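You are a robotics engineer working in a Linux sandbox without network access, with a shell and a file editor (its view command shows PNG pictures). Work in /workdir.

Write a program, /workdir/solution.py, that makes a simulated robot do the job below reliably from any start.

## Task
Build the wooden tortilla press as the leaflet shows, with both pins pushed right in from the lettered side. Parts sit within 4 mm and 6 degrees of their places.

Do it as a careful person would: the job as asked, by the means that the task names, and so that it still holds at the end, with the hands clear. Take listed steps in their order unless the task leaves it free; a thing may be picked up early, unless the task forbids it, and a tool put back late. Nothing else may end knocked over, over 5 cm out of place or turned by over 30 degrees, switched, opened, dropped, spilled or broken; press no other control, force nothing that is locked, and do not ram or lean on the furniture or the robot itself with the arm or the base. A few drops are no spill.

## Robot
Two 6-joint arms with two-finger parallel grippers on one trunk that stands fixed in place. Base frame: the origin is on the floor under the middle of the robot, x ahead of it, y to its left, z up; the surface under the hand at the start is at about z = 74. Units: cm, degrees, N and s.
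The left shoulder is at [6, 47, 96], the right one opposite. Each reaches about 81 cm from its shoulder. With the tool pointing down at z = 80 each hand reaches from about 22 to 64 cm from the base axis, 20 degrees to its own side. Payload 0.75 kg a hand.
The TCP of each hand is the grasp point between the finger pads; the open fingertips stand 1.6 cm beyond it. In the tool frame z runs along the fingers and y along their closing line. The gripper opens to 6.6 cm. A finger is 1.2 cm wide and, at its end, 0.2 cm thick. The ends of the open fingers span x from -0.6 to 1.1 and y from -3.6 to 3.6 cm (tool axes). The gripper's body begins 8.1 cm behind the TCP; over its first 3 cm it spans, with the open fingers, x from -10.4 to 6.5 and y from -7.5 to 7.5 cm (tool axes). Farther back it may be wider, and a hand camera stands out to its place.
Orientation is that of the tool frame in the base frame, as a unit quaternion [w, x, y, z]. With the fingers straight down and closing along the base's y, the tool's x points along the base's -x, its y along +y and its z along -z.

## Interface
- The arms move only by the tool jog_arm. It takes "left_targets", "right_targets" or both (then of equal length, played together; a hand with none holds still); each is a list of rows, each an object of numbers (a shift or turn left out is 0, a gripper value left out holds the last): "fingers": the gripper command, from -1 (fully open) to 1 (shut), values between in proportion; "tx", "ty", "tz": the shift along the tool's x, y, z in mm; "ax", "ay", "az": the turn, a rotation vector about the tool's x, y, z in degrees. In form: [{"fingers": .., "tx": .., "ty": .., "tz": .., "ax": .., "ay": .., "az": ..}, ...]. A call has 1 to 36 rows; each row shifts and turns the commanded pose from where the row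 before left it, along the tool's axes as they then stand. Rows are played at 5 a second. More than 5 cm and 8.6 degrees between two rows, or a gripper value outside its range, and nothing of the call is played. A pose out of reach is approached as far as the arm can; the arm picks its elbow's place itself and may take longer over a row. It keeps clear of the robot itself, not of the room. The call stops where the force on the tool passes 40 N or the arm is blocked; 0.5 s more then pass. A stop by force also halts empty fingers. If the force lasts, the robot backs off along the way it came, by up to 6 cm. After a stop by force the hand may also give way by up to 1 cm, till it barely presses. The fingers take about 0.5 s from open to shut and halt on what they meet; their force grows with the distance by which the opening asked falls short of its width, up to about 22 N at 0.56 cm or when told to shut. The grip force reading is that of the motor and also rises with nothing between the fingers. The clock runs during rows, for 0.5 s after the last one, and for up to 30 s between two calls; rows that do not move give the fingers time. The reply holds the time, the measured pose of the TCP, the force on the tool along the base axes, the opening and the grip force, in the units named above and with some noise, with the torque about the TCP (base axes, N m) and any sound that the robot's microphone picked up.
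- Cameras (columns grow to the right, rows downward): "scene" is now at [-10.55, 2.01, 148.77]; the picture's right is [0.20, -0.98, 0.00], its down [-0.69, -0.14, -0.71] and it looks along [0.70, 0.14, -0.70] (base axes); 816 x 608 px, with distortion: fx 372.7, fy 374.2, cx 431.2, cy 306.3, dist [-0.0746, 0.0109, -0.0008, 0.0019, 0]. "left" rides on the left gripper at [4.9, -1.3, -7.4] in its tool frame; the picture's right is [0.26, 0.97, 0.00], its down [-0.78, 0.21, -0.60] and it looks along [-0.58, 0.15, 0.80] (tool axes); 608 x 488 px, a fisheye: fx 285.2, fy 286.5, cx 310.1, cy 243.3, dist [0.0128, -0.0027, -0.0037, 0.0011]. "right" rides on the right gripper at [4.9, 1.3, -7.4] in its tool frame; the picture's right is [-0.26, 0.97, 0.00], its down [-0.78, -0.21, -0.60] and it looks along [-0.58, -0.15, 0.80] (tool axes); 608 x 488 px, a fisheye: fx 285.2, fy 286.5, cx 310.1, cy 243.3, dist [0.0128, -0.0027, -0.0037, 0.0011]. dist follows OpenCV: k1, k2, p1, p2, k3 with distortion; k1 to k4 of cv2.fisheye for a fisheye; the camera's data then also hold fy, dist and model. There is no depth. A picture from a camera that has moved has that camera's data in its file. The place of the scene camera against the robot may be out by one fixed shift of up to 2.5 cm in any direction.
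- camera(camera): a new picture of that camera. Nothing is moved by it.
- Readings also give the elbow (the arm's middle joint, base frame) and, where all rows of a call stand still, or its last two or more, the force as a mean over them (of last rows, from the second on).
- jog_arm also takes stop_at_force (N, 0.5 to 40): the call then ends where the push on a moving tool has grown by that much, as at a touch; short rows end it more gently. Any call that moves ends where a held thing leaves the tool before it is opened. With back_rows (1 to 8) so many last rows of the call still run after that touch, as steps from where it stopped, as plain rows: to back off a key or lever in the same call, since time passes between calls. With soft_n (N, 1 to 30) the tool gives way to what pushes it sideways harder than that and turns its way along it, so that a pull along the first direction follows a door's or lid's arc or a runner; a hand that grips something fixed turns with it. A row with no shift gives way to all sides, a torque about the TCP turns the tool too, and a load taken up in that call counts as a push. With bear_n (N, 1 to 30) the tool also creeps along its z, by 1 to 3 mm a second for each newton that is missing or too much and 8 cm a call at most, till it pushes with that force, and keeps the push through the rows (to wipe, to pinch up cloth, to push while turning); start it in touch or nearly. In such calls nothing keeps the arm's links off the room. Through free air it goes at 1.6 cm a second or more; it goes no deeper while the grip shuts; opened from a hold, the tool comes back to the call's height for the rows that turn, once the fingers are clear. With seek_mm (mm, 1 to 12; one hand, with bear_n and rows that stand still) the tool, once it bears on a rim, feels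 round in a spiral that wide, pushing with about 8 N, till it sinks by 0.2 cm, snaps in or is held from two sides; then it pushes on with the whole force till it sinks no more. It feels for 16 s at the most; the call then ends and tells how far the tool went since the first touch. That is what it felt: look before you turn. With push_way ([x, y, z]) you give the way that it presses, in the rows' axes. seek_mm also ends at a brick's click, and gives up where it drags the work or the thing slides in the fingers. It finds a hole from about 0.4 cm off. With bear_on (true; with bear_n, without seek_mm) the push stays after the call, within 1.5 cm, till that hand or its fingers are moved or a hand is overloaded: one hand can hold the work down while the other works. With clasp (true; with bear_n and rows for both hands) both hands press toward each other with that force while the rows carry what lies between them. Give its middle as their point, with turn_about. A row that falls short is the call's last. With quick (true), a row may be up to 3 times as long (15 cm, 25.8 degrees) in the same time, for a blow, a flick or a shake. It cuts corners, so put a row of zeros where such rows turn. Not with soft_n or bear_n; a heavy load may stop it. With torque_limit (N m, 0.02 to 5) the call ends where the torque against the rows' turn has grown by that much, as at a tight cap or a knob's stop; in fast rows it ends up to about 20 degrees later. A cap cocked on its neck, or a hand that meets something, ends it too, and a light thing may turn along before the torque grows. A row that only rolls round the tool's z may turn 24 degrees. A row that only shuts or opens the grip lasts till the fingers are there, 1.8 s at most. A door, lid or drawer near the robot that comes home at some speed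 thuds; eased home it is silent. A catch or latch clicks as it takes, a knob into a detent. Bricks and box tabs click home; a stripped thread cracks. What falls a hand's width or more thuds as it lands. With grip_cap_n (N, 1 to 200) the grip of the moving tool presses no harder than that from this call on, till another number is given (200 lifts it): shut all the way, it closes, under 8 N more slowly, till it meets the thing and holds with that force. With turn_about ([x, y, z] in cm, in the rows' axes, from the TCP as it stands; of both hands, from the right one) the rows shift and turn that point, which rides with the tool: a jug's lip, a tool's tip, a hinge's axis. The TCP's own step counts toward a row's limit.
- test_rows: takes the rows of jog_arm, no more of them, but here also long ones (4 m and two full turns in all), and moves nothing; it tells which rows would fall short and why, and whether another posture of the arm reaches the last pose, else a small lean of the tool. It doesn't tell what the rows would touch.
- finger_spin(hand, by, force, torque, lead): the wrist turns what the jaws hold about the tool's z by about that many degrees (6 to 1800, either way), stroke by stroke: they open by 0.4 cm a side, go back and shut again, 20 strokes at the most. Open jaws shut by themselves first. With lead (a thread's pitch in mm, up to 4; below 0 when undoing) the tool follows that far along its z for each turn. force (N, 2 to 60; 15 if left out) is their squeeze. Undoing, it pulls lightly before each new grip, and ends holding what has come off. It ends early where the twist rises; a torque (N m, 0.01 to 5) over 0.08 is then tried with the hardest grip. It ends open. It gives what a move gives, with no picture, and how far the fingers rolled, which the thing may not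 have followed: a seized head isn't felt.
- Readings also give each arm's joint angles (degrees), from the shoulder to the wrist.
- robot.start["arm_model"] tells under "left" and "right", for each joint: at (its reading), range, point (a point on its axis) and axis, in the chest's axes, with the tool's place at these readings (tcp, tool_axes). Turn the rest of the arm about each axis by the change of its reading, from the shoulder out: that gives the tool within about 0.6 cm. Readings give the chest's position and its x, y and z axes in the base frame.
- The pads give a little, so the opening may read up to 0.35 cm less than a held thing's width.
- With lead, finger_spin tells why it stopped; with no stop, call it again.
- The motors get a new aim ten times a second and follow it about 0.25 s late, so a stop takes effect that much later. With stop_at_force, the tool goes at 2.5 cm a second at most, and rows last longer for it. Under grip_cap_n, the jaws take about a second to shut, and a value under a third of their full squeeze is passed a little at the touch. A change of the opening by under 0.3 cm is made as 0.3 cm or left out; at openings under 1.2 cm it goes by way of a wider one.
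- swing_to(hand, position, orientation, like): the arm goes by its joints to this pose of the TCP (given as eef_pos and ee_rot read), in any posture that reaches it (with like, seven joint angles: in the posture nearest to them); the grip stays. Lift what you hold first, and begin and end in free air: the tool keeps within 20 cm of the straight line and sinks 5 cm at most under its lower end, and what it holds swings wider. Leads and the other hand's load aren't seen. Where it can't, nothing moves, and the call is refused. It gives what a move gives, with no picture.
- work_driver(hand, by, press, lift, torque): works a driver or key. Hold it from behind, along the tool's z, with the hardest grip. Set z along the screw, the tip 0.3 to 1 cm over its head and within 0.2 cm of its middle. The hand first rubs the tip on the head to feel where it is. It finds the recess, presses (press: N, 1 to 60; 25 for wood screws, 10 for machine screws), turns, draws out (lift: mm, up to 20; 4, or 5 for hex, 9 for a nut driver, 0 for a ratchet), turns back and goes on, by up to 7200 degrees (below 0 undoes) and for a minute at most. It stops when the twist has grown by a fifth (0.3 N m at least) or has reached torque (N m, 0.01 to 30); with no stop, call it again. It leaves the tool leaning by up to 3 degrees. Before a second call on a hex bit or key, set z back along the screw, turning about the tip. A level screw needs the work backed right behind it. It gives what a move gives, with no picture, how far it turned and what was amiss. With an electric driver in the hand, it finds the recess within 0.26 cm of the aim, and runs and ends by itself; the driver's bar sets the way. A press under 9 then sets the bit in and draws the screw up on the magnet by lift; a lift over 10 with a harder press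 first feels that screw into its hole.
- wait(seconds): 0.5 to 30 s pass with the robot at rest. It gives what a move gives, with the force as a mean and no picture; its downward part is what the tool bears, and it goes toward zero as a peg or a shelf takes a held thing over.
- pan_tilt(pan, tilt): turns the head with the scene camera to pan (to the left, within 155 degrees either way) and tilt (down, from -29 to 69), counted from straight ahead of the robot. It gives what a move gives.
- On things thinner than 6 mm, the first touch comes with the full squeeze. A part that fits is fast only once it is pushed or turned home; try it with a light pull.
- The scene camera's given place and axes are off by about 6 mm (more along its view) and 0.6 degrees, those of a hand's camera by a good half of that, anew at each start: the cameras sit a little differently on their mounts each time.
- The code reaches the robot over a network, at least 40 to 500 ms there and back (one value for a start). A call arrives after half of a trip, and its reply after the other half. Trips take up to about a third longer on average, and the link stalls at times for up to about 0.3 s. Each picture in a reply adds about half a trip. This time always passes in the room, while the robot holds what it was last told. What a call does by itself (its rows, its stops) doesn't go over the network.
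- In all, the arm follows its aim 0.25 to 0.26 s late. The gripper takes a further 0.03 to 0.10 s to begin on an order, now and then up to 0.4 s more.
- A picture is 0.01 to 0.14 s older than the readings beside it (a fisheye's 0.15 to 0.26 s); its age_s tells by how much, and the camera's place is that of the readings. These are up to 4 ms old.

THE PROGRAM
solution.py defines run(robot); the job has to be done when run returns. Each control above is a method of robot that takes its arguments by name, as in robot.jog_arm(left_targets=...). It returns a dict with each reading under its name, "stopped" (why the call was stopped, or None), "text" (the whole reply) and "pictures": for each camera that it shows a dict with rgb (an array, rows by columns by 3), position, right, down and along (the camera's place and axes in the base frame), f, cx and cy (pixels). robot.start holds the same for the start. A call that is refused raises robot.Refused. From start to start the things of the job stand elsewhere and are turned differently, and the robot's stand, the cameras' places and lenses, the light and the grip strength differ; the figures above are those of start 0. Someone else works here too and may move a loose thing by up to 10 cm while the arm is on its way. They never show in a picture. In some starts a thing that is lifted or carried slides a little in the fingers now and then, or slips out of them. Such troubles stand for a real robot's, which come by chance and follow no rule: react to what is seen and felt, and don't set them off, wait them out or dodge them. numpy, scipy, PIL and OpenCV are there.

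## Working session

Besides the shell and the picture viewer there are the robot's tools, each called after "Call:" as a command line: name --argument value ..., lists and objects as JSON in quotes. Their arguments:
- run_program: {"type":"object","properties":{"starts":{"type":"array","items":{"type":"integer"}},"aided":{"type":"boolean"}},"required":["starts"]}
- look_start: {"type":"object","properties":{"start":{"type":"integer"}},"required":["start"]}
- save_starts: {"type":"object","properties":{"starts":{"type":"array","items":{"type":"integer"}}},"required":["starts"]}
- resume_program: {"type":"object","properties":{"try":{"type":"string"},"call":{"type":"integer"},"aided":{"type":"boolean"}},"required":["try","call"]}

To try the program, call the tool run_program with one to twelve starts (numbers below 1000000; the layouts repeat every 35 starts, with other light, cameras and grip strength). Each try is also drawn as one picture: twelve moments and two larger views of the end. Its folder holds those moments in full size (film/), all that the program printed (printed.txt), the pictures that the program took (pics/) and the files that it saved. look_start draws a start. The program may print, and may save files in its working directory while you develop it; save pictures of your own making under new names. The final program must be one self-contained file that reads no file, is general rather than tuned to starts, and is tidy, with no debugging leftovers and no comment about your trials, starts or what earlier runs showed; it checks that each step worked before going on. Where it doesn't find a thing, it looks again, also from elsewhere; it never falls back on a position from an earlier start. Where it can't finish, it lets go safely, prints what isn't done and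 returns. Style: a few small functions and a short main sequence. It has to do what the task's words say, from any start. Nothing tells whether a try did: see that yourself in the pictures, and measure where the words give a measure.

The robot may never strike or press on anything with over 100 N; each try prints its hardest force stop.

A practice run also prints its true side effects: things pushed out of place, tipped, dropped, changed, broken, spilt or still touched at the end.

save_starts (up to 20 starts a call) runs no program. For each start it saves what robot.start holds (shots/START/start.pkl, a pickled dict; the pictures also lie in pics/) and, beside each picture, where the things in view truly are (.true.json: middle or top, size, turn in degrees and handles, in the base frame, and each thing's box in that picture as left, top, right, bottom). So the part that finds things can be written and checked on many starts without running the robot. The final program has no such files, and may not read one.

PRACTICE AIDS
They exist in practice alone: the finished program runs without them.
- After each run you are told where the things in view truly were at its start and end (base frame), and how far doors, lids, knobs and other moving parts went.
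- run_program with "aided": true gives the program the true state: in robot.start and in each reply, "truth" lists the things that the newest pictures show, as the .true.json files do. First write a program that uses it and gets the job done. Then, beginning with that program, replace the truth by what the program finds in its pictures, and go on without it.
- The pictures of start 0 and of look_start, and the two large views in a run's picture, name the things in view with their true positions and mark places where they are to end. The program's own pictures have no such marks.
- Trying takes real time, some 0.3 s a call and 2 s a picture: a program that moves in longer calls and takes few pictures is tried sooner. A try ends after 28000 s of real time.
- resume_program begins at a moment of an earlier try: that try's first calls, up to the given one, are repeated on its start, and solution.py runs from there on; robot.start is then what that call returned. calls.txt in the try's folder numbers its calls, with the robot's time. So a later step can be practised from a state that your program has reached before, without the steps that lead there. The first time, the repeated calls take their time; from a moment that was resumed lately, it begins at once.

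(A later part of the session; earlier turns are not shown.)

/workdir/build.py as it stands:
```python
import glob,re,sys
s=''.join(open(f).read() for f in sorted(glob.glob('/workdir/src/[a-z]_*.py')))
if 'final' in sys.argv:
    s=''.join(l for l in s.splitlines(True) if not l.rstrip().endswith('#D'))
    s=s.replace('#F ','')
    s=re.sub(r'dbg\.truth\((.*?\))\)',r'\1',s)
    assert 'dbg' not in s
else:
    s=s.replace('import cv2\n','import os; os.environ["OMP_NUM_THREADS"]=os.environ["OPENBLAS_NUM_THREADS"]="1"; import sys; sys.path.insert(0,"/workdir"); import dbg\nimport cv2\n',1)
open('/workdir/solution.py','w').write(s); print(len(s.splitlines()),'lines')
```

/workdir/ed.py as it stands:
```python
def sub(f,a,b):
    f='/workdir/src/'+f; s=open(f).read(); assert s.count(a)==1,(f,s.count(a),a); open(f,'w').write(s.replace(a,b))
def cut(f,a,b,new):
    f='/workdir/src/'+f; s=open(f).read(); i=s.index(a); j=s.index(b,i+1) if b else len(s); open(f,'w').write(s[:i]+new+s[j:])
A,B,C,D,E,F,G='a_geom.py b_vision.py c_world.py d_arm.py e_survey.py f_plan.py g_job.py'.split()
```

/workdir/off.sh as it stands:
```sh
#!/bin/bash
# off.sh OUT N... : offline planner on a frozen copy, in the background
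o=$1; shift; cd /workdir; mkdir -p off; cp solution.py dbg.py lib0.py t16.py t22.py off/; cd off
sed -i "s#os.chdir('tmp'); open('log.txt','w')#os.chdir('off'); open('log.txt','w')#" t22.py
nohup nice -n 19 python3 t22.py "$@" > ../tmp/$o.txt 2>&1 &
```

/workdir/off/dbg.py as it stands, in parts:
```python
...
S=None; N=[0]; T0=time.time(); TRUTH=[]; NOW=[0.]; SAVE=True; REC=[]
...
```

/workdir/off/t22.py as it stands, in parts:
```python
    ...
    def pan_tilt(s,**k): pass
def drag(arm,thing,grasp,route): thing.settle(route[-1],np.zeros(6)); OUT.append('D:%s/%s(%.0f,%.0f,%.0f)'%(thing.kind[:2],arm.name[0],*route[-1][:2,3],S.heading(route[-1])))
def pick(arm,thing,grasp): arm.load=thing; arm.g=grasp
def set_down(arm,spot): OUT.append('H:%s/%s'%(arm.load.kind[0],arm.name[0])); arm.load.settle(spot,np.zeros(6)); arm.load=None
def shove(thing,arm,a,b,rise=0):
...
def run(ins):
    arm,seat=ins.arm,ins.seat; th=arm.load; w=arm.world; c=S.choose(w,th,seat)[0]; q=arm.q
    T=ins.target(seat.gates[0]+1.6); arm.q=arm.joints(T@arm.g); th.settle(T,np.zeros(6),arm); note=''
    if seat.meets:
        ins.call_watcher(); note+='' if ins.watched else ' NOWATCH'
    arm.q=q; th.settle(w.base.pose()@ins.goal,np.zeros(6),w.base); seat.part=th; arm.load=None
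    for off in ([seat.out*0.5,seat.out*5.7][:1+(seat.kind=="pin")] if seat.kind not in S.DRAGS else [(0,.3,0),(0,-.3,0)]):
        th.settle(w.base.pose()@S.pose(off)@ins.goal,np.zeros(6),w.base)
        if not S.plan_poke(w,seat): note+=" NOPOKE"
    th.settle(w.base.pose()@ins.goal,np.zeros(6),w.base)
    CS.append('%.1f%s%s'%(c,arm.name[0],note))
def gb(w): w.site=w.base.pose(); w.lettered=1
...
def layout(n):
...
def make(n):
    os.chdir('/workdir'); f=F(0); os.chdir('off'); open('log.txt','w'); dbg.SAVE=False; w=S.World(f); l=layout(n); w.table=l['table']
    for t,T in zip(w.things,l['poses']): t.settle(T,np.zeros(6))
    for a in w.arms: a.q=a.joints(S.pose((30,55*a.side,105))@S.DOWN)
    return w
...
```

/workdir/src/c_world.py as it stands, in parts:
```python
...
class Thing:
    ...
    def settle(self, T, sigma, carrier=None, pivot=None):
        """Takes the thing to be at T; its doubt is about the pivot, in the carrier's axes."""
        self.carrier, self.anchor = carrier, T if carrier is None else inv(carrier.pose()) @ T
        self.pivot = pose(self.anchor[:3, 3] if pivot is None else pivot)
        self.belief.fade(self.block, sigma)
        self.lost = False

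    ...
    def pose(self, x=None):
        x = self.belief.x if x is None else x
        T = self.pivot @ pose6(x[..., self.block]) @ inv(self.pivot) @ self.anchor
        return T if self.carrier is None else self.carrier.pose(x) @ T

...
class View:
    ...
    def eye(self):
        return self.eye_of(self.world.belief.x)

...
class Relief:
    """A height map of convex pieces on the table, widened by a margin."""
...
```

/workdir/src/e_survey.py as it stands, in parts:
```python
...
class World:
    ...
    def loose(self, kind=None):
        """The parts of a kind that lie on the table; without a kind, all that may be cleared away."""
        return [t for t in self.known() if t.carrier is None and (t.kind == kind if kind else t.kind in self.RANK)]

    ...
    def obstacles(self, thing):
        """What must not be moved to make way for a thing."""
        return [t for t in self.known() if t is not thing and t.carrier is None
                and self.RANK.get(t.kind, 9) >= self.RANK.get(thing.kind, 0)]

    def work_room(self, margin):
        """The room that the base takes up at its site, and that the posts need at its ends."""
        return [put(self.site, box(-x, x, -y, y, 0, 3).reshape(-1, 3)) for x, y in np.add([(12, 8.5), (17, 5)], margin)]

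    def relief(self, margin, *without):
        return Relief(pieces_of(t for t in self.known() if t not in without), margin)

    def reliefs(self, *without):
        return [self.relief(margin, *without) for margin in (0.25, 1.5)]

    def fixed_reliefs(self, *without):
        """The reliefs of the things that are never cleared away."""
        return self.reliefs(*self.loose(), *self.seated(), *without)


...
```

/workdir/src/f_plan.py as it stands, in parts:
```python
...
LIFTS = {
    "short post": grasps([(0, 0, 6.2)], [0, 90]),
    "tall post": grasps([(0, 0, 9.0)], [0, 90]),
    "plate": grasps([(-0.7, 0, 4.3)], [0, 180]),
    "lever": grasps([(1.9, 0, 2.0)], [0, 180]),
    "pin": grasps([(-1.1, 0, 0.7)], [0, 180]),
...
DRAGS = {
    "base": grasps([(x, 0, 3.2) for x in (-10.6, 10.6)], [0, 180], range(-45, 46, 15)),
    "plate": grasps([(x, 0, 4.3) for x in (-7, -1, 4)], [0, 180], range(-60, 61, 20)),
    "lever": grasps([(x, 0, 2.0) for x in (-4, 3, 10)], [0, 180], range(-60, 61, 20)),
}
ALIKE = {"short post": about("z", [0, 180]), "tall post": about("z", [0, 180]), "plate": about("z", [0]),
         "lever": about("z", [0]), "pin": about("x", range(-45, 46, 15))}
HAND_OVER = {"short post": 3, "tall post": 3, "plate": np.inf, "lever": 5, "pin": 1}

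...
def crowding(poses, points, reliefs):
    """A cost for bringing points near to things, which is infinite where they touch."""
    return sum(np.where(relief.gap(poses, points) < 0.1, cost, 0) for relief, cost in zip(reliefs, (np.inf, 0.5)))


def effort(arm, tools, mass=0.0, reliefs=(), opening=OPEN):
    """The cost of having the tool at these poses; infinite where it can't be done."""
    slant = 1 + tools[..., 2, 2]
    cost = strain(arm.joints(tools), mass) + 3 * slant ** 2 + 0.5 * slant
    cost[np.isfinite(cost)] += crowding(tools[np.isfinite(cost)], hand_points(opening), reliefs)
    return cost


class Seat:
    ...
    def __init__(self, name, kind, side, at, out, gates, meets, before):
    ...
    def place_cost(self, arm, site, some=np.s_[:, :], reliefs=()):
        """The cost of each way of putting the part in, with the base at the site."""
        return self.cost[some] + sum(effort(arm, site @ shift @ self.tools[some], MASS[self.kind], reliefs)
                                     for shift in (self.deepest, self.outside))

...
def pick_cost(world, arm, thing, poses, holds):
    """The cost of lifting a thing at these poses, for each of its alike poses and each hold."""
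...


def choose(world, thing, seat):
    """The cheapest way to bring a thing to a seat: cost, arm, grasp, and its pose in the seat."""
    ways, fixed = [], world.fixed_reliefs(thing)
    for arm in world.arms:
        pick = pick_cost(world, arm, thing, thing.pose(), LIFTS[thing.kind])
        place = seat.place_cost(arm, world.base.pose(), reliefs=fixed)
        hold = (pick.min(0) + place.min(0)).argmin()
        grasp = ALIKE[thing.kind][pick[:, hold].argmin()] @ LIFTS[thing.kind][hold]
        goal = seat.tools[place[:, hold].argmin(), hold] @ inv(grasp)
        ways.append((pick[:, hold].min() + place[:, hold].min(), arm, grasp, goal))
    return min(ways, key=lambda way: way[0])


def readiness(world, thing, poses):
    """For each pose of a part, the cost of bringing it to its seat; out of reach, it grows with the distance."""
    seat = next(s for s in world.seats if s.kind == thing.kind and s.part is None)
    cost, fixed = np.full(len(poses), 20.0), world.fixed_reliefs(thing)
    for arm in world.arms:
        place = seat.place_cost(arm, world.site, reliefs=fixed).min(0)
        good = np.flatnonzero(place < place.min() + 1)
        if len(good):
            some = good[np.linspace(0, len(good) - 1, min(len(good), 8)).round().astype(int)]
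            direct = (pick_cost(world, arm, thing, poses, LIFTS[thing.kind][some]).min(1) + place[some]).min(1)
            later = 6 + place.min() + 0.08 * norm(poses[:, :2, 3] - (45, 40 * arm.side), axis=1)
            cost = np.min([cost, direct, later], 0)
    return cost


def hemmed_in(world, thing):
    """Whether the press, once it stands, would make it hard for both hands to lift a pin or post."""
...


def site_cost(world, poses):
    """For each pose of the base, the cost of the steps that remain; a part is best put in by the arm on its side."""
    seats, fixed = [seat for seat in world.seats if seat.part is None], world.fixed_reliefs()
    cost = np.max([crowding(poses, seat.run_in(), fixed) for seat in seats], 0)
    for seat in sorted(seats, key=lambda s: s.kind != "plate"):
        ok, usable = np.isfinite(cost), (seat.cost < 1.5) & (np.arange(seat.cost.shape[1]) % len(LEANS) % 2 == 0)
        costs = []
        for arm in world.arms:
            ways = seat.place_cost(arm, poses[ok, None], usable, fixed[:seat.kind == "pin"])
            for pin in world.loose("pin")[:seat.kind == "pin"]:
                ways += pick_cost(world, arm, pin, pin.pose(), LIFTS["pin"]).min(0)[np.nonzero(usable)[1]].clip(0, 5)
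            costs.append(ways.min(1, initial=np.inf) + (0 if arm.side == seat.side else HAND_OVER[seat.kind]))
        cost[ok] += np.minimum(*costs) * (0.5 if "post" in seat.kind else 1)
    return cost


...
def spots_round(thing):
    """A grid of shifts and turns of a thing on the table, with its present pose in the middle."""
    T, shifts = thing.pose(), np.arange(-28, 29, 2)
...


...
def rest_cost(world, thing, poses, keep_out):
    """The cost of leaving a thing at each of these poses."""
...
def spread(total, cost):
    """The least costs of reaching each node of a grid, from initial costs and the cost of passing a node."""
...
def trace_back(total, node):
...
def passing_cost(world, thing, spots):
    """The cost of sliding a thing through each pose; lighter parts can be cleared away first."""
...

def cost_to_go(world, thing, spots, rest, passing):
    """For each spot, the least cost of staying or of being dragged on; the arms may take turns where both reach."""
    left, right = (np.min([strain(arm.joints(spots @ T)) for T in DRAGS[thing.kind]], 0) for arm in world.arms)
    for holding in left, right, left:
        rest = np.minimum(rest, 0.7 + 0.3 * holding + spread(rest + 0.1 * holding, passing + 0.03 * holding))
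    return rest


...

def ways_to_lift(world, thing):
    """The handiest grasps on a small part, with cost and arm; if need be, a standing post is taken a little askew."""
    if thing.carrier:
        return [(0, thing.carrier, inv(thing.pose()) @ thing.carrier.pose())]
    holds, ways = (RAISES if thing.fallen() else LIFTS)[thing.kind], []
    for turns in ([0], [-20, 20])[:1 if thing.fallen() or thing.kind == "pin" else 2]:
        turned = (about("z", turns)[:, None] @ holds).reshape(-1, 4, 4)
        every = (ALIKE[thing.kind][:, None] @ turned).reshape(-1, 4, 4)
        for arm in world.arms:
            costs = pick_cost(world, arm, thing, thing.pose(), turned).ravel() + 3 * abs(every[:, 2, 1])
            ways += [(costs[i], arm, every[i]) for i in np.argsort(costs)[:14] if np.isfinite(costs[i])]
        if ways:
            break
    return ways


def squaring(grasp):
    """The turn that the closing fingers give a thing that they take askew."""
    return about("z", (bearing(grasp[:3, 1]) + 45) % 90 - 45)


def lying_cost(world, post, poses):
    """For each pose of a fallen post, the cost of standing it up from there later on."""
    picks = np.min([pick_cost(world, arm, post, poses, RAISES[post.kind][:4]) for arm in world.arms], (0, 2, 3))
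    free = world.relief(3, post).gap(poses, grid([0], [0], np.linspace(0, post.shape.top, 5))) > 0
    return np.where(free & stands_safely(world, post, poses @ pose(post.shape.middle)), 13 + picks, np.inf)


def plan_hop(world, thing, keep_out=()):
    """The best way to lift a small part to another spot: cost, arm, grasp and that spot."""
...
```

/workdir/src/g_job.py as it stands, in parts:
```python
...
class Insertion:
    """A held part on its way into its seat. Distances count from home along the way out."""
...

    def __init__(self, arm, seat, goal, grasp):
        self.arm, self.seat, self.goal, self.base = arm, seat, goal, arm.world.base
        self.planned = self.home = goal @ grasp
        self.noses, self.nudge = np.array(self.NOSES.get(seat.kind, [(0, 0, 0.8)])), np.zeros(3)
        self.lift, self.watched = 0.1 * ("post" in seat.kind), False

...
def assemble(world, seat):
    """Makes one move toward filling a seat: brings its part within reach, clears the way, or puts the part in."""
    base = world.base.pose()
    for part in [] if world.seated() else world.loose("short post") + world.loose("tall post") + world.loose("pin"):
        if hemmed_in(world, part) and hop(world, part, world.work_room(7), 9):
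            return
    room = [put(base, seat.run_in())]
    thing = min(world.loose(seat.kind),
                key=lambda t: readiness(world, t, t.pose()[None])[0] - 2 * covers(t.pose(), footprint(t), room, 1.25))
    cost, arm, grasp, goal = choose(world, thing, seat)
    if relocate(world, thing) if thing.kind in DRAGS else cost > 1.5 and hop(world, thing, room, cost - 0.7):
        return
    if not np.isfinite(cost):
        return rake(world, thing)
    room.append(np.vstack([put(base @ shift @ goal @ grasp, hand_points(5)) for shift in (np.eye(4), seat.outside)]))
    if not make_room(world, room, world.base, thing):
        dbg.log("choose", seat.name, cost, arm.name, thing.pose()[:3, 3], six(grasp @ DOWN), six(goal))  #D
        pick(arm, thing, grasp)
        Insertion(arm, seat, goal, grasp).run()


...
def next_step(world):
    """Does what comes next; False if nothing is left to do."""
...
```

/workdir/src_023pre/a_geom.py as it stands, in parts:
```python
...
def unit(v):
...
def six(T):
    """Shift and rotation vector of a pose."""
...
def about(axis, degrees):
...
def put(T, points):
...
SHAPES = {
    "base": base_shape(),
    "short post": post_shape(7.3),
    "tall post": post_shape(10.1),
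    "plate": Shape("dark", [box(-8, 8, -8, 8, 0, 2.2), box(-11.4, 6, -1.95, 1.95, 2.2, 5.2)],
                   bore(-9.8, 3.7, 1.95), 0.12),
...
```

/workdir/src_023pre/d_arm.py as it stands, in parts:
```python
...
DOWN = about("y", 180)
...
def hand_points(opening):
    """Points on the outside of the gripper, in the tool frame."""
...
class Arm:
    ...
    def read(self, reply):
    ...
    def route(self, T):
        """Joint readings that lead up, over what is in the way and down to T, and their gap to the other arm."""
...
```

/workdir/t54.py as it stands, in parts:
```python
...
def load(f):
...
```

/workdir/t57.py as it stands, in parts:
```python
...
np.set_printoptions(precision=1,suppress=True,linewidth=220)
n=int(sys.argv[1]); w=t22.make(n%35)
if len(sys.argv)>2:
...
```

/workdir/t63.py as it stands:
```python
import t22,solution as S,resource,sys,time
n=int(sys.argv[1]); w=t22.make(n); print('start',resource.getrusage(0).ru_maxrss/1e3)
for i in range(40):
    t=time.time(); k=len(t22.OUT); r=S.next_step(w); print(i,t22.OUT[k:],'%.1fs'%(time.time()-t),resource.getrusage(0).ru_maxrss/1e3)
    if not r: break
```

```bash
cd /workdir && python3 - <<'E'
import t22,solution as S,numpy as np
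np.set_printoptions(precision=1,suppress=True,linewidth=200)
w=t22.make(98)
try:
  for i in range(30): S.next_step(w)
except S.Trouble as e: print(e)
for t in w.loose('pin'):
    print(t.pose()[:2,3],[(round(x[0],1),S.six(x[2]@S.DOWN)[3:]) for x in S.ways_to_lift(w,t)][:14],S.plan_hop(w,t)[0], S.readiness(w,t,t.pose()[None]))
seat=w.seats[5]
for a in w.arms: print(seat.place_cost(a,w.site,reliefs=w.fixed_reliefs(t)).min(0))
E
```

```text
the pin can't be moved to a better place
[54.1 -5.2] [(np.float64(1.7), array([ 14.9, -14.9,  -2. ])), (np.float64(1.8), array([15. , -9.9, -1.3])), (np.float64(2.1), array([15. , -5. , -0.7])), (np.float64(2.2), array([ 14.8, -19.9,  -2.6])), (np.float64(2.9), array([15., -0., -0.])), (np.float64(3.7), array([  -7.8,   23.4, -177.6]))] inf [9.7]
[ 52.4 -11.3] [(np.float64(0.7), array([  0., -15.,   0.])), (np.float64(0.8), array([  0., -10.,   0.])), (np.float64(0.9), array([ 0., -5.,  0.])), (np.float64(1.3), array([ 0., -0.,  0.])), (np.float64(1.3), array([ -7.8, -23.4, 177.6])), (np.float64(1.3), array([15. , -5. , -0.7])), (np.float64(1.3), array([15. , -9.9, -1.3])), (np.float64(1.3), array([  0. , -23.5, 178.5])), (np.float64(1.4), array([15., -0., -0.])), (np.float64(1.4), array([ 14.9, -14.9,  -2. ])), (np.float64(1.4), array([  -7.8,   23.4, -177.6])), (np.float64(1.4), array([ 14.8, -19.9,  -2.6])), (np.float64(1.5), array([15. ,  5. ,  0.7])), (np.float64(1.5), array([ -15.4,   23.2, -176.5]))] 4.441483023825693 [10.1]
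[inf inf inf inf inf inf 1.5 0.8 0.9 0.7 0.1 0.1 0.  0.  0.  0.  0.  0.  0.1 0.1 0.2 inf inf inf inf inf inf inf inf inf inf inf inf inf 3.8 3.5 2.5 2.3 2.2 2.1 2.1 2.1 2.  2.  2.  2.  2.1 2.4 2.7
 inf inf inf inf inf inf inf inf inf]
[inf inf inf inf inf inf inf inf inf inf inf inf inf inf inf inf inf inf inf inf inf inf inf inf inf inf inf inf inf inf inf inf inf inf inf inf inf inf inf inf inf inf inf inf inf inf inf inf inf
 inf inf inf inf inf inf inf inf inf]
```

```bash
cd /workdir && python3 - <<'E'
from ed import *
sub(F,'.ravel() + 3 * abs(every[:, 2, 1])','.ravel()')
cut(F,'def squaring(','def lying_cost(','''def squaring(grasp):
    """The turn that brings a face of the thing square to the fingers: they turn a post so, and a pin is round."""
    closing = grasp[:3, 1]
    face = np.eye(3)[abs(closing[:2]).argmax()]
    axis = np.cross(face * np.sign(face @ closing), closing)
    return pose(turn=unit(axis) * np.degrees(np.arcsin(norm(axis))))


''')
cut(F,'def choose(','def readiness(','''def choose(world, thing, seat):
    """The cheapest way to bring a thing to a seat: cost, arm, grasp, and the tool's last pose on the base."""
    ways, fixed = [], world.fixed_reliefs(thing)
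    for arm in world.arms:
        pick = pick_cost(world, arm, thing, thing.pose(), LIFTS[thing.kind])
        place = seat.place_cost(arm, world.base.pose(), reliefs=fixed)
        hold = (pick.min(0) + place.min(0)).argmin()
        grasp = ALIKE[thing.kind][pick[:, hold].argmin()] @ LIFTS[thing.kind][hold]
        ways.append((pick[:, hold].min() + place[:, hold].min(), arm, grasp, seat.tools[place[:, hold].argmin(), hold]))
    return min(ways, key=lambda way: way[0])


''')
sub(G,'''    def __init__(self, arm, seat, goal, grasp):
        self.arm, self.seat, self.goal, self.base = arm, seat, goal, arm.world.base
        self.planned = self.home = goal @ grasp
''','''    def __init__(self, arm, seat, tool, grasp):
        self.arm, self.seat, self.base = arm, seat, arm.world.base
        self.planned, self.home, self.goal = tool, tool, tool @ inv(grasp) @ squaring(grasp)
''')
sub(G,'cost, arm, grasp, goal = choose(world, thing, seat)','cost, arm, grasp, tool = choose(world, thing, seat)')
sub(G,'put(base @ shift @ goal @ grasp, hand_points(5))','put(base @ shift @ tool, hand_points(5))')
sub(G,'six(grasp @ DOWN), six(goal))','six(grasp @ DOWN), six(tool @ DOWN))')
sub(G,'Insertion(arm, seat, goal, grasp).run()','Insertion(arm, seat, tool, grasp).run()')
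s=open('t22.py').read()
s=s.replace("arm.load=thing; arm.g=grasp","arm.load=thing; arm.g=np.linalg.inv(S.squaring(grasp))@grasp")
open('t22.py','w').write(s)
E
python3 build.py; python3 t22.py 98 56; cat tmp/all3.txt | tail -n +17| cut -c1-200
```

```text
1805 lines
98 rest(57,-9) 57s H:t/r D:ba/l(42,8,-104) H:p/r H:p/r H:p/r H:p/r H:p/r H:p/r H:p/r H:p/r H:p/r H:p/r H:p/r H:p/r H:p/r H:p/r H:p/r H:p/r H:p/r H:p/r H:p/r H:p/r H:p/r H:p/r H:p/r H:p/r H:p/r H:p/r H:p/r H:p/r H:p/r H:p/r H:p/r H:p/r | 0.0l 0.0l 0.0r 0.0r 0.4l
56 rest(60,-30) 46s D:pl/l(49,32,-104) D:ba/r(42,0,-76) H:s/l D:le/r(61,-50,-139) | 0.0l 0.3l 0.0r 0.0r 1.0l 0.6r 0.1r 0.5r
114 rest(52,-28) 55s D:ba/r(44,-3,-10) D:ba/l(42,1,-85) H:s/l D:le/r(59,-45,-140) | 0.0l 0.0l 0.0r 0.0r 1.1l 0.6r 0.1r 0.5r
115 rest(40,-14) 59s H:t/l D:ba/r(39,5,7) H:t/r R:lever D:le/r(59,-31,-29) | 0.0l 0.2l 0.3l 3.8r NOPOKE 0.4l 0.2r 0.5r 0.6r
116 rest(53,-14) 82s D:ba/l(41,6,-95) D:pl/l(55,55,-28) | 0.0l 0.0l 0.0r 0.0r 0.2l 1.5r 0.4r 0.6r
```

```bash
cd /workdir && sed -i 's/w=t22.make(n%35)/w=t22.make(n if len(sys.argv)<3 else n%35)/' t57.py && python3 t57.py 98 | cut -c1-130;  python3 t22.py 98 >/dev/null; grep -E "plan|onward|drag|hop" tmp/log.txt | head -14 | cut -c1-150
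```

```text
[('base', array([60., 14.]), -44), ('leaflet', array([79., 13.]), -1), ('pin rest', array([57., -9.]), -107), ('pin', array([54., 
 [110  79]]
[32. 34. 36. 38. 40. 42. 44. 46. 48. 50. 52. 54. 56. 58.]
-10    -         -         -         -         -         -         -         -         -         -         -         -         -  
 -8    -         -         -         -         -         -         -         -         -         -         -         -         -  
 -6    -         -         -       9.6/-90     -         -         -         -         -         -         -         -         -  
 -4    -         -         -       8.9/-90   7.5/-90     -         -         -         -         -         -         -         -  
 -2    -         -         -       8.5/-90   7.1/-90     -         -         -         -         -         -         -         -  
  0    -         -         -       8.1/-90   7.2/-90   8.6/-105    -         -         -         -         -         -         -  
  2    -         -         -       8.1/-90   7.0/-90   8.2/-105  8.7/-105    -         -         -         -         -         -  
  4    -         -         -       8.1/-90   6.9/-90   7.2/-90   8.1/-105    -         -         -         -         -         -  
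  6    -         -         -       8.2/-90   6.4/-90   7.1/-90   7.8/-105    -         -         -         -         -         -  
  8    -         -         -       8.9/-90   6.5/-90   7.4/-90   7.8/-105 11.3/-120    -         -         -         -         -  
 10    -         -         -       9.1/-90   6.8/-90   7.7/-90   7.9/-105  8.7/-105 13.7/-150    -         -         -         -  
 12    -         -         -       9.4/-90   7.3/-90   8.1/-90   8.0/-105  9.9/-105 12.6/-105 13.4/-105    -         -         -  
 14    -         -         -      10.0/-90   8.5/-90   9.8/-105 10.0/-105 11.6/-105 12.1/-105 12.8/-105 14.4/-105 18.3/-75  20.5/-
 16    -         -         -      11.8/-90  11.5/-90  11.7/-90  11.7/-105 11.9/-105 12.4/-105 12.9/-105 14.1/-105 15.6/-105 18.1/-
 18    -         -         -      13.9/-90  12.1/-90  12.2/-90  12.2/-105 12.3/-105 12.6/-105 13.4/-105 14.2/-105 16.1/-105 17.7/-
 20    -         -         -      14.2/-90  12.6/-90  12.9/-90  12.7/-105 12.9/-105 13.3/-105 13.8/-120 15.0/-120 16.8/-75  17.5/-
 22    -         -         -      14.5/-90  13.7/-90  13.8/-135 13.4/-120 13.4/-120 13.6/-120 14.6/-120 15.7/-105 16.5/-90  17.7/-
 24    -         -         -      15.2/-90  15.0/-90  14.4/-135 13.6/-120 14.0/-120 14.6/-75  15.0/-90  15.7/-120 16.4/-120 17.3/-
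   0.0 plan base here inf best 6.83
   0.0   onward 9.32
   0.0 hop tall post right 2.13 inf [38.34 14.75] [38.34 -9.25] [ -0.31   0.     8.74 -61.56   0.   169.14]
   0.0 plan base here inf best 6.83
   0.0   onward 9.14
   0.0 drag base left [-10.2   0.    3.2   0.   -0.    0. ] [ 60.45  13.66 -44.36] [  42.45    7.66 -104.36] 10
   0.0 plan base here 7.63 best 7.02
   0.0 plan plate here 0.37 best 0.37
   0.0 hop pin right 11.23 inf [54.15 -5.18] [ 46.15 -17.18] [ -0.71  -0.21   0.78  14.91 -14.91  -1.96]
   0.0 hop pin right 11.48 inf [ 52.38 -11.28] [ 44.38 -23.28] [ -1.5   -0.17   0.64  -7.76 -23.39 177.65]
   0.0 hop pin right 10.94 inf [ 46.15 -17.18] [ 38.15 -17.18] [-0.7   0.    0.73  0.   -5.    0.  ]
   0.0 hop pin right 10.61 inf [ 38.15 -17.18] [ 38.15 -17.18] [-0.7   0.    0.73  0.   -5.    0.  ]
   0.0 hop pin right 10.61 inf [ 38.15 -17.18] [ 38.15 -17.18] [-0.7   0.    0.73  0.   -5.    0.  ]
   0.0 hop pin right 10.61 inf [ 38.15 -17.18] [ 38.15 -17.18] [-0.7   0.    0.73  0.   -5.    0.  ]
```

```bash
cd /workdir && pkill -f t22.py; python3 - <<'E'
from ed import *
sub(F,'''                ways += pick_cost(world, arm, pin, pin.pose(), LIFTS["pin"]).min(0)[np.nonzero(usable)[1]].clip(0, 5)
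''','''                picks = pick_cost(world, arm, pin, pin.pose(), LIFTS["pin"]).min(0)
                ways += picks[np.nonzero(usable)[1]].clip(0, min(picks.min() + 1.5, 5))
''')
sub(F,'"lever": 5, "pin": 1}','"lever": 5, "pin": 2}')
E
python3 build.py; ./off.sh all4 98 115 0 4 9 14 28 34 27 33 20 $(seq 117 190); sleep 420; cat tmp/all4.txt | cut -c1-200
```

```text
1806 lines
98 rest(57,-9) 44s H:t/r H:s/l D:ba/l(40,6,-89) H:t/r H:t/r | 0.0l 0.0l 0.0r 0.0r 0.2l 1.0r 0.5r 0.9r
115 rest(40,-14) 39s H:t/l D:ba/r(39,5,7) H:t/r R:lever D:le/r(59,-31,-29) | 0.0l 0.2l 0.3l 3.8r NOPOKE 0.4l 0.2r 0.5r 0.6r
0 rest(54,-5) 39s H:t/l D:ba/l(39,11,-96) H:t/l D:le/r(63,-29,161) | 0.0l 0.0l 0.1r 0.0l 0.0l 1.8l 1.0r 0.6r
4 rest(34,-12) 33s D:ba/l(41,11,-91) H:t/l H:p/l D:le/r(55,-20,-102) | 0.1l 0.4l 0.2r 0.1l 0.0l 0.3l 1.7r 0.5r
9 rest(35,-13) 17s R:lever | 0.0l 0.0l 0.6r 0.1r 0.8l 0.8l 2.6r 0.5r
14 rest(48,-9) 32s D:ba/l(40,15,-106) H:t/r H:p/r D:le/l(57,35,-58) | 0.1l 0.7l 0.0l 0.1r 0.0l 0.5l 0.0l 1.0r
28 rest(37,-6) 71s H:s/l D:ba/l(44,19,-102) H:t/r D:le/r(60,-20,-103) D:le/r(54,-18,167) D:le/r(46,-10,92) D:le/r(56,-2,92) R:lever D:le/r(56,-1,90) R:lever D:le/r(55,-1,89) R:lever D:le/r(56,1,88) D:
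34 rest(55,-11) 53s H:t/r H:t/r D:ba/l(38,6,-99) R:lever | 0.0l 0.0l 0.0r 0.0r 0.2l 1.9r 1.5r 1.1r
27 rest(53,-13) 31s H:t/r D:ba/l(40,7,-85) | 0.0l 0.4l 0.1r 0.0r 0.1l 0.9r 0.9r 0.6r
33 rest(45,-18) 30s H:t/r D:ba/l(41,7,-97) | 0.0l 0.0l 0.0r 0.0r 1.0l 2.3r 0.7r 0.5r
20 rest(47,-17) 37s H:s/l D:ba/l(41,8,-78) H:t/r H:t/r | 0.0l 0.0l 0.4r 0.0r 0.1l 1.0r 2.5r 0.5r
117 rest(55,-34) 35s H:t/r H:s/l D:ba/r(42,3,-90) | 0.0l 0.0l 0.0r 0.0r 1.5l 0.8r 0.6r 0.5r
118 rest(53,-12) 32s H:t/r D:ba/l(39,7,-95) | 0.0l 0.0l 0.0r 0.0r 0.8l 1.8r 0.3r 0.6r
119 rest(41,-15) 34s H:t/r D:ba/l(41,11,-105) D:pl/l(54,45,49) D:le/r(59,-32,-112) | 0.0l 0.0l 0.1r 0.0r 0.0l 3.2l 1.2r 0.5r
120 rest(52,-32) 31s H:s/l D:ba/r(41,3,-82) D:le/r(61,-45,-138) | 0.0l 0.0l 0.0r 0.0r 0.4l 0.7r 0.2r 0.5r
121 rest(38,-26) 55s H:s/l H:t/r D:ba/l(41,6,-95) D:pl/l(41,39,-101) D:le/r(63,-36,155) | 0.0l 0.0l 0.0r 0.0r 0.4l 1.3r 0.4r 0.5r
122 rest(52,-30) 46s D:ba/l(51,0,-172) H:t/r H:t/r D:ba/r(41,2,-82) R:lever D:le/r(50,-51,28) | 0.0l 0.0l 0.0r 0.0r 0.6l 0.6r 0.1r 0.5r
123 rest(50,-34) 33s H:s/l D:ba/r(41,2,-82) D:pl/l(51,34,-103) D:le/r(59,-48,-139) | 0.0l 0.0l 0.0r 0.0r 0.7l 0.7r 0.2r 0.5r
124 rest(57,-12) 25s D:ba/l(40,3,-100) | 0.0l 0.0l 0.0r 1.5r 1.2l 0.9r 0.4r 0.6r
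125 rest(51,-24) 33s H:t/r D:ba/l(41,4,-100) H:t/r D:pl/l(57,48,-35) | 0.0l 0.8l 0.0r 0.1r 0.8l 1.1r 0.9r 0.5r
126 rest(48,-4) 19s D:ba/l(40,12,-151) | 0.1l 0.0l 0.0l 0.4r 0.0l 0.8l 1.8r 1.2l
```

```bash
cd /workdir && pkill -f t22.py; python3 - <<'E'
from ed import *
cut(F,'def cost_to_go(','def ways_to_lift(','''def cost_to_go(rest, passing, left, right):
    """For each spot, the least cost of staying or of being dragged on; the arms take turns where both can hold."""
    for holding in left, right, left:
        rest = np.minimum(rest, 0.7 + 0.3 * holding + spread(rest + 0.1 * holding, passing + 0.03 * holding))
    return rest


def plan_drag(world, thing, keep_out):
    """The next drag toward the best spot for a thing: arm, grasp and route. Empty if no drag is worth while."""
    spots, here, holds = spots_round(thing), (14, 14, 13), DRAGS[thing.kind]
    rest, passing = rest_cost(world, thing, spots, keep_out), passing_cost(world, thing, spots)
    safe = np.maximum(rest, uniform_filter(np.minimum(rest, rest.min() + 2), 3))
    dbg.log("plan", thing.kind, "here", rest[here], "best", rest.min())  #D
    if rest[here] < safe.min() + 1:
        return ()
    hard = [world.relief(0.5, *(t for t in world.loose() if t not in world.obstacles(thing)))]
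    holdings = np.array([[effort(arm, spots @ hold, 0, hard, 5.5) for hold in holds] for arm in world.arms])
    onward, start, best = cost_to_go(safe, passing, *holdings.min(1)), np.full(rest.shape, np.inf), (np.inf,)
    dbg.log("  onward", onward[here])  #D
    if rest[here] <= onward[here] + 0.3:
        return ()
    start[here], crowded = 0, crowding(thing.pose() @ holds, hand_points(5.5), world.reliefs(thing)).clip(0, 3)
    for arm, holding in zip(world.arms, holdings):
        first = holding[(..., *here)] + crowded
        for i in np.argsort(first)[:min(8, np.isfinite(first).sum())]:
            total = spread(start, passing + 0.03 * holding[i])
            total_on = np.where(onward < onward[here] - 0.15, total + onward + 0.3 * first[i], np.inf)
            if total_on.min() < best[0]:
                end = np.unravel_index(total_on.argmin(), total.shape)
                best = total_on.min(), arm, holds[i], np.array([spots[node] for node in trace_back(total, end)])
    if thing is world.base:
        world.site = spots[np.unravel_index((safe + spread(start, passing)).argmin(), rest.shape)]
    return best[1:]


''')
E
python3 build.py; python3 t63.py 28; grep -E "plan|onward|drag|hop" tmp/log.txt | cut -c1-150 | head -30
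```

```text
1805 lines
start 118.364
0 [] 0.0s 118.364
1 ['H:s/l'] 11.8s 289.36
2 ['D:ba/l(44,19,-102)'] 10.5s 293.272
3 [] 7.8s 309.792
4 [] 0.1s 309.792
5 [] 0.1s 309.792
6 ['H:t/r'] 0.5s 309.792
7 [] 0.1s 309.792
8 [] 1.7s 309.792
9 [] 0.2s 309.792
10 ['D:le/r(58,-20,-118)'] 3.9s 309.792
11 ['D:le/r(46,-10,92)'] 4.6s 309.792
12 [] 5.6s 309.792
13 [] 0.6s 309.792
14 [] 0.0s 309.792
15 [] 0.0s 309.792
   0.0 plan base here 11.85 best 7.53
   0.0   onward 9.40
   0.0 hop short post left 0.09 inf [43.2 34.5] [35.2 38.5] [ 0.   0.4  6.2  0.  -0.  90. ]
   0.0 plan base here 11.85 best 7.53
   0.0   onward 9.40
   0.0 drag base left [-10.2   0.    3.2   0.   -0.    0. ] [ 52.3  17.  -87. ] [  44.3   19.  -102. ] 5
   0.0 plan base here 7.84 best 7.53
   0.0 hop tall post right 1.09 2.94 [54.7 -1.3] [50.7 -9.3] [ -0.    -0.35   8.8   23.51  23.51 -87.75]
   0.0 plan plate here 0.01 best 0.01
   0.0 plan lever here 11.03 best 5.82
   0.0   onward 9.29
   0.0 drag lever right [10.38  0.    1.86  0.   20.    0.  ] [ 61.9 -20.5 -88. ] [  57.9  -20.5 -118. ] 3
   0.0 plan lever here 10.95 best 5.82
   0.0   onward 9.02
   0.0 drag lever right [  2.6   0.    2.    0.   -0.  180. ] [  57.9  -20.5 -118. ] [ 45.9 -10.5  92. ] 12
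   0.0 plan lever here 5.82 best 2.02
   0.0   onward 5.82
```

```bash
cd /workdir && grep -E "choose" tmp/log.txt | cut -c1-190;  python3 t64.py 28:12 14:11 | cut -c1-200
```

```text
   0.0 choose short post 1 0.00 left [35.2 38.5 74. ] [ -0.4   0.    6.2   0.   -0.  180. ] [-9.4   3.15  7.4   0.   -0.    0.  ]
   0.0 choose short post 2 0.00 left [31.8  52.6  73.95] [ -0.4   0.    6.2   0.   -0.  180. ] [-9.4  -3.15  7.4   0.   -0.    0.  ]
   0.0 choose tall post 1 1.13 right [ 44.5  -19.4   73.95] [  0.33   0.     9.23   0.   -35.     0.  ] [  9.47   3.15  10.43  54.13  -0.   171.67]
   0.0 choose tall post 2 0.59 right [50.7 -9.3 74. ] [  0.35   0.     9.2    0.   -30.     0.  ] [  9.45  -3.15  10.4   46.59  -0.   173.87]
   0.0 choose plate 0.00 left [46.73 55.02 74.  ] [ -1.1   0.    4.3   0.   -0.  180. ] [ -1.1   0.    7.1   0.   -0.  180. ]
   0.0 choose pin 1 0.12 left [33.76 -1.22 76.2 ] [-0.7  0.   0.7  0.  -0.   0. ] [-9.8  -4.95  7.2   0.   -0.   90.  ]
   0.0 choose lever 4.32 left [ 45.9 -10.5  74. ] [ 2.21  0.    1.74  0.   40.    0.  ] [ 0.66  0.    9.74  0.   40.    0.  ]
   0.0 choose pin 2 0.24 right [32.16 -7.42 76.2 ] [-0.7  0.   0.7  0.  -0.   0. ] [10.15 -4.95  9.91 23.51 23.51 87.75]
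== 28 H:s/l D:ba/l(44,19,-102) H:t/r D:le/r(58,-20,-118) D:le/r(46,-10,92)
  onward 9.29
drag lever right [10.38  0.    1.86  0.   20.    0.  ] [ 61.9 -20.5 -88. ] [  57.9  -20.5 -118. ] 3
plan lever here 10.95 best 5.82
  onward 9.02
drag lever right [  2.6   0.    2.    0.   -0.  180. ] [  57.9  -20.5 -118. ] [ 45.9 -10.5  92. ] 12
== 14 D:ba/l(40,15,-106) H:t/r H:p/r D:le/l(57,35,-58)
hop pin right 0.90 2.14 [43.43 -7.13] [31.43 -7.13] [-0.7   0.    0.73  0.   -5.    0.  ]
choose pin 1 0.53 left [31.43 -7.13 75.1 ] [ -0.71   0.     0.77   0.   -10.     0.  ] [-9.6  -4.96  7.24 19.48  3.93 87.89]
plan lever here 8.63 best 0.01
  onward 1.36
drag lever left [ -4.38   0.     1.86 -31.26   0.   177.27] [ 57.    9.4 -88. ] [ 57.   35.4 -58. ] 14
```

View /workdir/tmp/v.jpg

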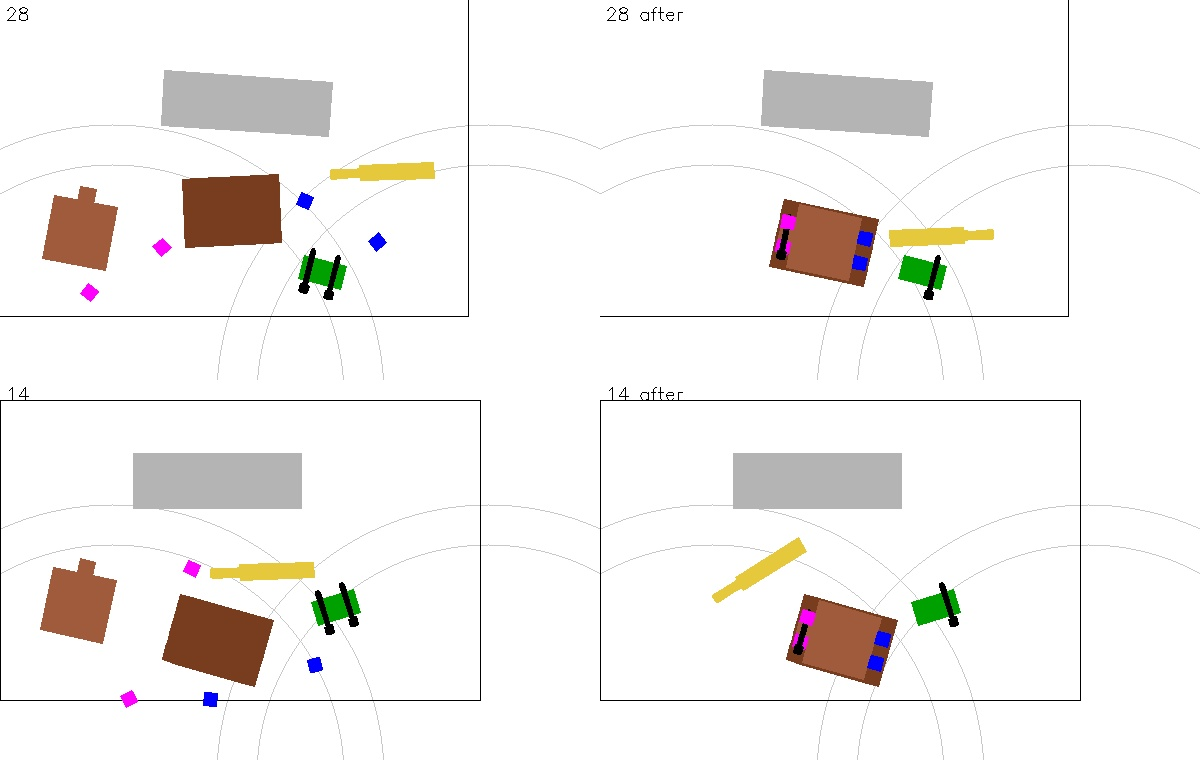

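```bash
cd /workdir && python3 - <<'E'
from ed import *
sub(F,'''            costs.append(ways.min(1, initial=np.inf) + (0 if arm.side == seat.side else HAND_OVER[seat.kind]))
''','''            detour = 0 if arm.side == seat.side else HAND_OVER[seat.kind] * poses[ok, 0, 3] / 40
            costs.append(ways.min(1, initial=np.inf) + detour)
''')
s=open('t22.py').read()
s=s.replace("def drag(arm,thing,grasp,route): thing.settle(route[-1],np.zeros(6));","RNG=[None]\ndef noisy(T,a,b):\n    if RNG[0] is None: return T\n    r=RNG[0].normal(size=3); return S.pose((a*r[0],a*r[1],0))@S.pose(T[:3,3])@S.about('z',b*r[2])@S.pose(-T[:3,3])@T\ndef drag(arm,thing,grasp,route): route=[noisy(route[-1],.4,2)]; thing.settle(route[-1],np.zeros(6));")
s=s.replace("arm.load.settle(spot,np.zeros(6))","arm.load.settle(noisy(spot,.2,2),np.zeros(6))")
s=s.replace("l=layout(n); w.table","l=layout(n%1000); RNG[0]=np.random.default_rng(n) if n>=1000 else None; w.table")
s=s.replace("    for t,T in zip(w.things,l['poses']): t.settle(T,np.zeros(6))","    sh=noisy(np.eye(4),.5,0)\n    for t,T in zip(w.things,l['poses']): t.settle(sh@(noisy(T,.4,3) if t.kind in w.RANK else T),np.zeros(6))")
s=s.replace("    CS.append(","    w.base.settle(noisy(w.base.pose(),.15,.7),np.zeros(6))\n    CS.append(")
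open('t22.py','w').write(s)
E
python3 build.py; ./off.sh n1 $(for l in 28 14 0 4 9; do for k in 1 2 3 4 5 6; do echo $((k*1000+l)); done; done); sleep 570; cat tmp/n1.txt | cut -c1-220
```

```text
1806 lines
1028 rest(37,-6) 32s H:s/l D:ba/l(41,20,-93) H:t/l D:le/r(55,3,-89) D:le/l(59,31,-74) | 0.0l 0.0l 1.5r 0.0l 0.0l 0.5l 0.1l 0.2r
2028 rest(37,-5) 39s H:s/l D:ba/l(42,21,-97) H:t/r D:le/r(51,-5,-57) D:le/l(47,-8,-86) D:le/r(55,-3,169) D:le/l(61,24,93) | 0.0l 0.0l 1.7r 0.3l 0.0l 0.1l 0.5l 0.1l
3028 rest(38,-6) 35s H:s/l D:ba/l(41,17,-105) H:t/r D:le/r(59,-19,-110) D:le/r(55,4,-97) D:le/r(56,8,-98) D:le/l(60,36,-68) | 0.0l 0.0l 0.4r 0.3r 0.0l 0.6l 0.1l 0.2r
4028 rest(37,-6) 33s H:s/l D:ba/l(41,18,-90) H:t/r D:le/r(49,-8,-62) D:le/r(54,8,-105) D:le/l(57,35,-76) | 0.0l 0.0l 1.1r 0.4r 0.0l 0.6l 0.0l 0.0r
5028 rest(37,-5) 34s H:s/l D:ba/l(41,21,-106) H:t/r D:le/r(51,8,-98) D:le/r(55,12,-98) D:le/l(59,39,-69) | 0.0l 0.0l 0.8r 0.3l 0.0l 0.5l 0.1l 0.6l
6028 rest(37,-5) 28s H:s/l D:ba/l(40,22,-101) D:le/r(52,8,-101) | 0.0l 0.0l 1.0r 1.2l 0.0l 0.1l 1.8l 0.2l
1014 rest(48,-9) 262s H:t/l H:t/l H:t/r D:ba/l(37,9,28) H:s/l H:s/l H:s/l H:s/l H:s/l H:s/l H:s/l H:s/l H:s/l H:s/l H:s/l H:s/l H:s/l H:s/l H:s/l H:s/l H:s/l H:s/l H:s/l H:s/l H:s/l H:s/l H:s/l H:s/l H:s/l H:s/l H:s/l H:
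2014 rest(48,-8) 47s H:t/l H:t/l H:t/r D:ba/l(37,7,27) D:le/l(55,28,-37) H:t/l | 2.5l NOPOKE 0.7l 0.0l 0.2l 0.1l 0.5r 0.0l 1.0r
3014 rest(47,-9) 50s H:t/l H:t/r D:ba/l(39,13,-105) D:ba/l(39,13,-87) H:p/r D:le/l(55,31,-62) | 0.0l 1.0l 0.3r 0.0l 0.0l 1.3l 0.0l 0.0r
4014 rest(48,-9) 36s D:ba/l(40,14,-105) H:t/r H:p/r D:le/l(57,38,-64) | 0.1l 0.8l 0.1l 0.1l 0.0l 0.5l 0.0l 1.0r
5014 rest(49,-9) 35s D:ba/l(39,12,-92) H:p/r D:le/l(56,32,-69) | 0.1l 0.1l 0.2r 0.0l 0.0l 1.4l 0.0l 0.5r
6014 rest(47,-9) 35s D:ba/l(40,14,-101) H:p/r D:le/l(56,34,-54) | 0.0l 0.8l 0.1l 0.1r 0.0l 0.4l 0.0l 1.0r
1000 rest(54,-5) 42s H:t/r H:s/l D:ba/l(40,11,-97) TROUBLE the pin can't be moved to a better place | 0.0l 0.0l 0.1r 0.0r 0.0l
2000 rest(55,-4) 45s H:t/r D:ba/l(41,9,-140) H:p/l D:le/r(63,-28,163) | 0.1l 0.0l 0.0r 0.0r 0.4l 0.0l 0.9r NOPOKE 1.8r
3000 rest(54,-5) 39s H:t/l D:ba/l(41,11,-95) H:t/l TROUBLE the pin can't be moved to a better place | 0.0l 0.0l 0.1r 0.1l 0.0l
4000 rest(54,-5) 40s H:t/r D:ba/l(39,11,-99) H:p/l D:le/r(57,-31,144) | 0.0l 0.0l 0.1r 0.0r 0.0l 0.0l 1.0r 1.1r
5000 rest(54,-6) 43s H:t/r D:ba/l(40,7,-98) D:ba/l(39,10,-100) H:p/l D:le/r(64,-30,163) | 0.0l 0.0l 0.0r 0.0r 0.0l 0.0l 0.7r 1.1r
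6000 rest(53,-4) 25s H:t/l D:ba/l(40,10,-141) D:le/r(61,-28,156) | 0.0l 0.0l 0.0r 0.1l 0.2l 1.4l 0.8r 2.0l
1004 rest(34,-12) 22s D:ba/l(41,12,-100) H:t/l H:p/l D:le/r(55,-19,-103) | 0.1l 0.5l 0.2r 0.0l 0.0l 0.8l 1.7r 0.5r
```

```bash
cd /workdir && cat tmp/n1.txt | tail -n +20| cut -c1-220; python3 - <<'E'
import t22,solution as S,numpy as np
np.set_printoptions(precision=1,suppress=True,linewidth=200)
w=t22.make(1000)
def show():
  press = [S.put(w.site @ s.at, piece) for s in w.seats if s.kind != "pin" for piece in S.SHAPES[s.kind].pieces]
  for t in w.loose('pin'):
    tools=t.pose() @ S.ALIKE[t.kind][:, None] @ S.LIFTS[t.kind]
    print(t.pose()[:2,3],S.hemmed_in(w,t),[S.effort(a,tools,0,[S.Relief(press,1.5)],4.2).min() for a in w.arms],[(round(x[0],1),x[1].name) for x in S.ways_to_lift(w,t)][:3],S.plan_hop(w,t,w.work_room(7))[0],S.readiness(w,t,t.pose()[None]))
for i in range(4): S.next_step(w)
print(t22.OUT); show()
try:
  for i in range(30): S.next_step(w)
except S.Trouble as e: print(e)
show()
for a in w.arms: print(w.seats[5].place_cost(a,w.site,reliefs=w.fixed_reliefs()).min(0))
E
python3 t57.py 1014 | cut -c1-130
```

```text
['H:t/r', 'H:s/l', 'D:ba/l(40,11,-97)']
[52.1 -0.4] False [np.float64(inf), np.float64(0.35465634222795583)] [(np.float64(1.1), 'left'), (np.float64(1.1), 'left'), (np.float64(1.1), 'left')] 1.838179783485206 [1.7]
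[49.3 -6.1] False [np.float64(inf), np.float64(0.10925153478227599)] [(np.float64(1.4), 'left'), (np.float64(1.6), 'left'), (np.float64(1.8), 'left')] 2.1330914866989454 [2.]
the pin can't be moved to a better place
[52.1 -0.4] False [np.float64(inf), np.float64(0.5926096681131356)] [] inf [9.3]
[49.3 -6.1] False [np.float64(inf), np.float64(0.10925153478227599)] [(np.float64(0.6), 'right'), (np.float64(0.6), 'right'), (np.float64(0.6), 'right')] 11.072003696503513 [9.7]
[inf inf inf inf inf inf 1.6 0.9 0.4 0.3 0.2 0.1 0.  0.  0.  0.  0.  0.  0.1 0.1 0.2 inf inf inf inf inf inf inf inf inf inf inf inf inf 3.4 3.1 2.5 2.3 2.2 2.1 2.1 2.  2.  2.  2.  2.  2.1 2.2 2.3
 inf inf inf inf inf inf inf inf inf]
[inf inf inf inf inf inf inf inf inf inf inf inf inf inf inf inf inf inf inf inf inf inf inf inf inf inf inf inf inf inf inf inf inf inf inf inf inf inf inf inf inf inf inf inf inf inf inf inf inf
 inf inf inf inf inf inf inf inf inf]
[('base', array([39., 20.]), -109), ('leaflet', array([73., 20.]), 0), ('pin rest', array([48., -9.]), -72), ('pin', array([43., -
 [100  75]]
[32. 34. 36. 38. 40. 42. 44. 46. 48. 50. 52. 54. 56. 58.]
-10    -         -         -         -         -         -         -         -         -         -         -         -         -  
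 -8    -         -         -         -         -         -         -         -         -         -         -         -         -  
 -6    -         -         -         -         -         -         -         -         -         -         -         -         -  
 -4    -         -         -         -         -         -         -         -         -         -         -         -         -  
 -2    -         -         -         -         -         -         -         -         -         -         -         -         -  
  0    -         -         -         -         -         -         -         -         -         -         -         -         -  
  2    -         -         -         -         -         -         -         -         -         -         -         -         -  
  4    -         -         -       9.6/-150  9.0/-150    -         -         -         -         -         -         -         -  
  6    -         -         -       8.3/-150  8.1/-150  8.6/-150    -         -         -         -         -         -         -  
  8    -         -         -       8.1/-150  8.0/-150  6.5/-135  8.8/-150    -         -         -         -         -         -  
 10    -         -         -       8.2/-150  8.0/-150  5.8/-135  7.2/-135 10.4/-150 13.3/-150    -         -         -         -  
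 12    -         -         -       5.3/-90   6.0/-105  6.4/-105  7.0/-135  9.3/-135 13.0/-135    -      18.7/-60  20.1/-60     -  
 14    -         -         -       5.4/-90   6.1/-105  6.3/-105  8.5/-105 11.0/-105 12.2/-90  12.9/-105 14.3/-105 19.6/-75  23.3/-
 16    -         -         -       7.2/-90   7.7/-105  9.6/-105 10.1/-105 10.7/-105 11.4/-105 12.3/-105 13.7/-105 15.6/-105 21.9/-
 18    -         -         -       9.0/-90   9.6/-90   9.9/-105 10.4/-105 10.9/-105 11.5/-105 12.6/-105 13.8/-105 16.0/-105 20.9/-
 20    -         -         -       9.3/-90   9.8/-90  10.1/-105 10.6/-105 11.3/-105 12.1/-105 13.0/-105 14.8/-105 17.5/-105 20.8/-
 22    -         -         -       9.7/-90  10.4/-90  10.5/-105 11.2/-105 12.0/-105 12.9/-105 14.6/-105 16.3/-105 18.7/-90  20.5/-
 24    -         -         -      10.2/-90  11.0/-90  11.3/-105 12.4/-105 13.3/-105 14.5/-105 15.3/-105 16.7/-105 18.6/-90  20.4/-
```

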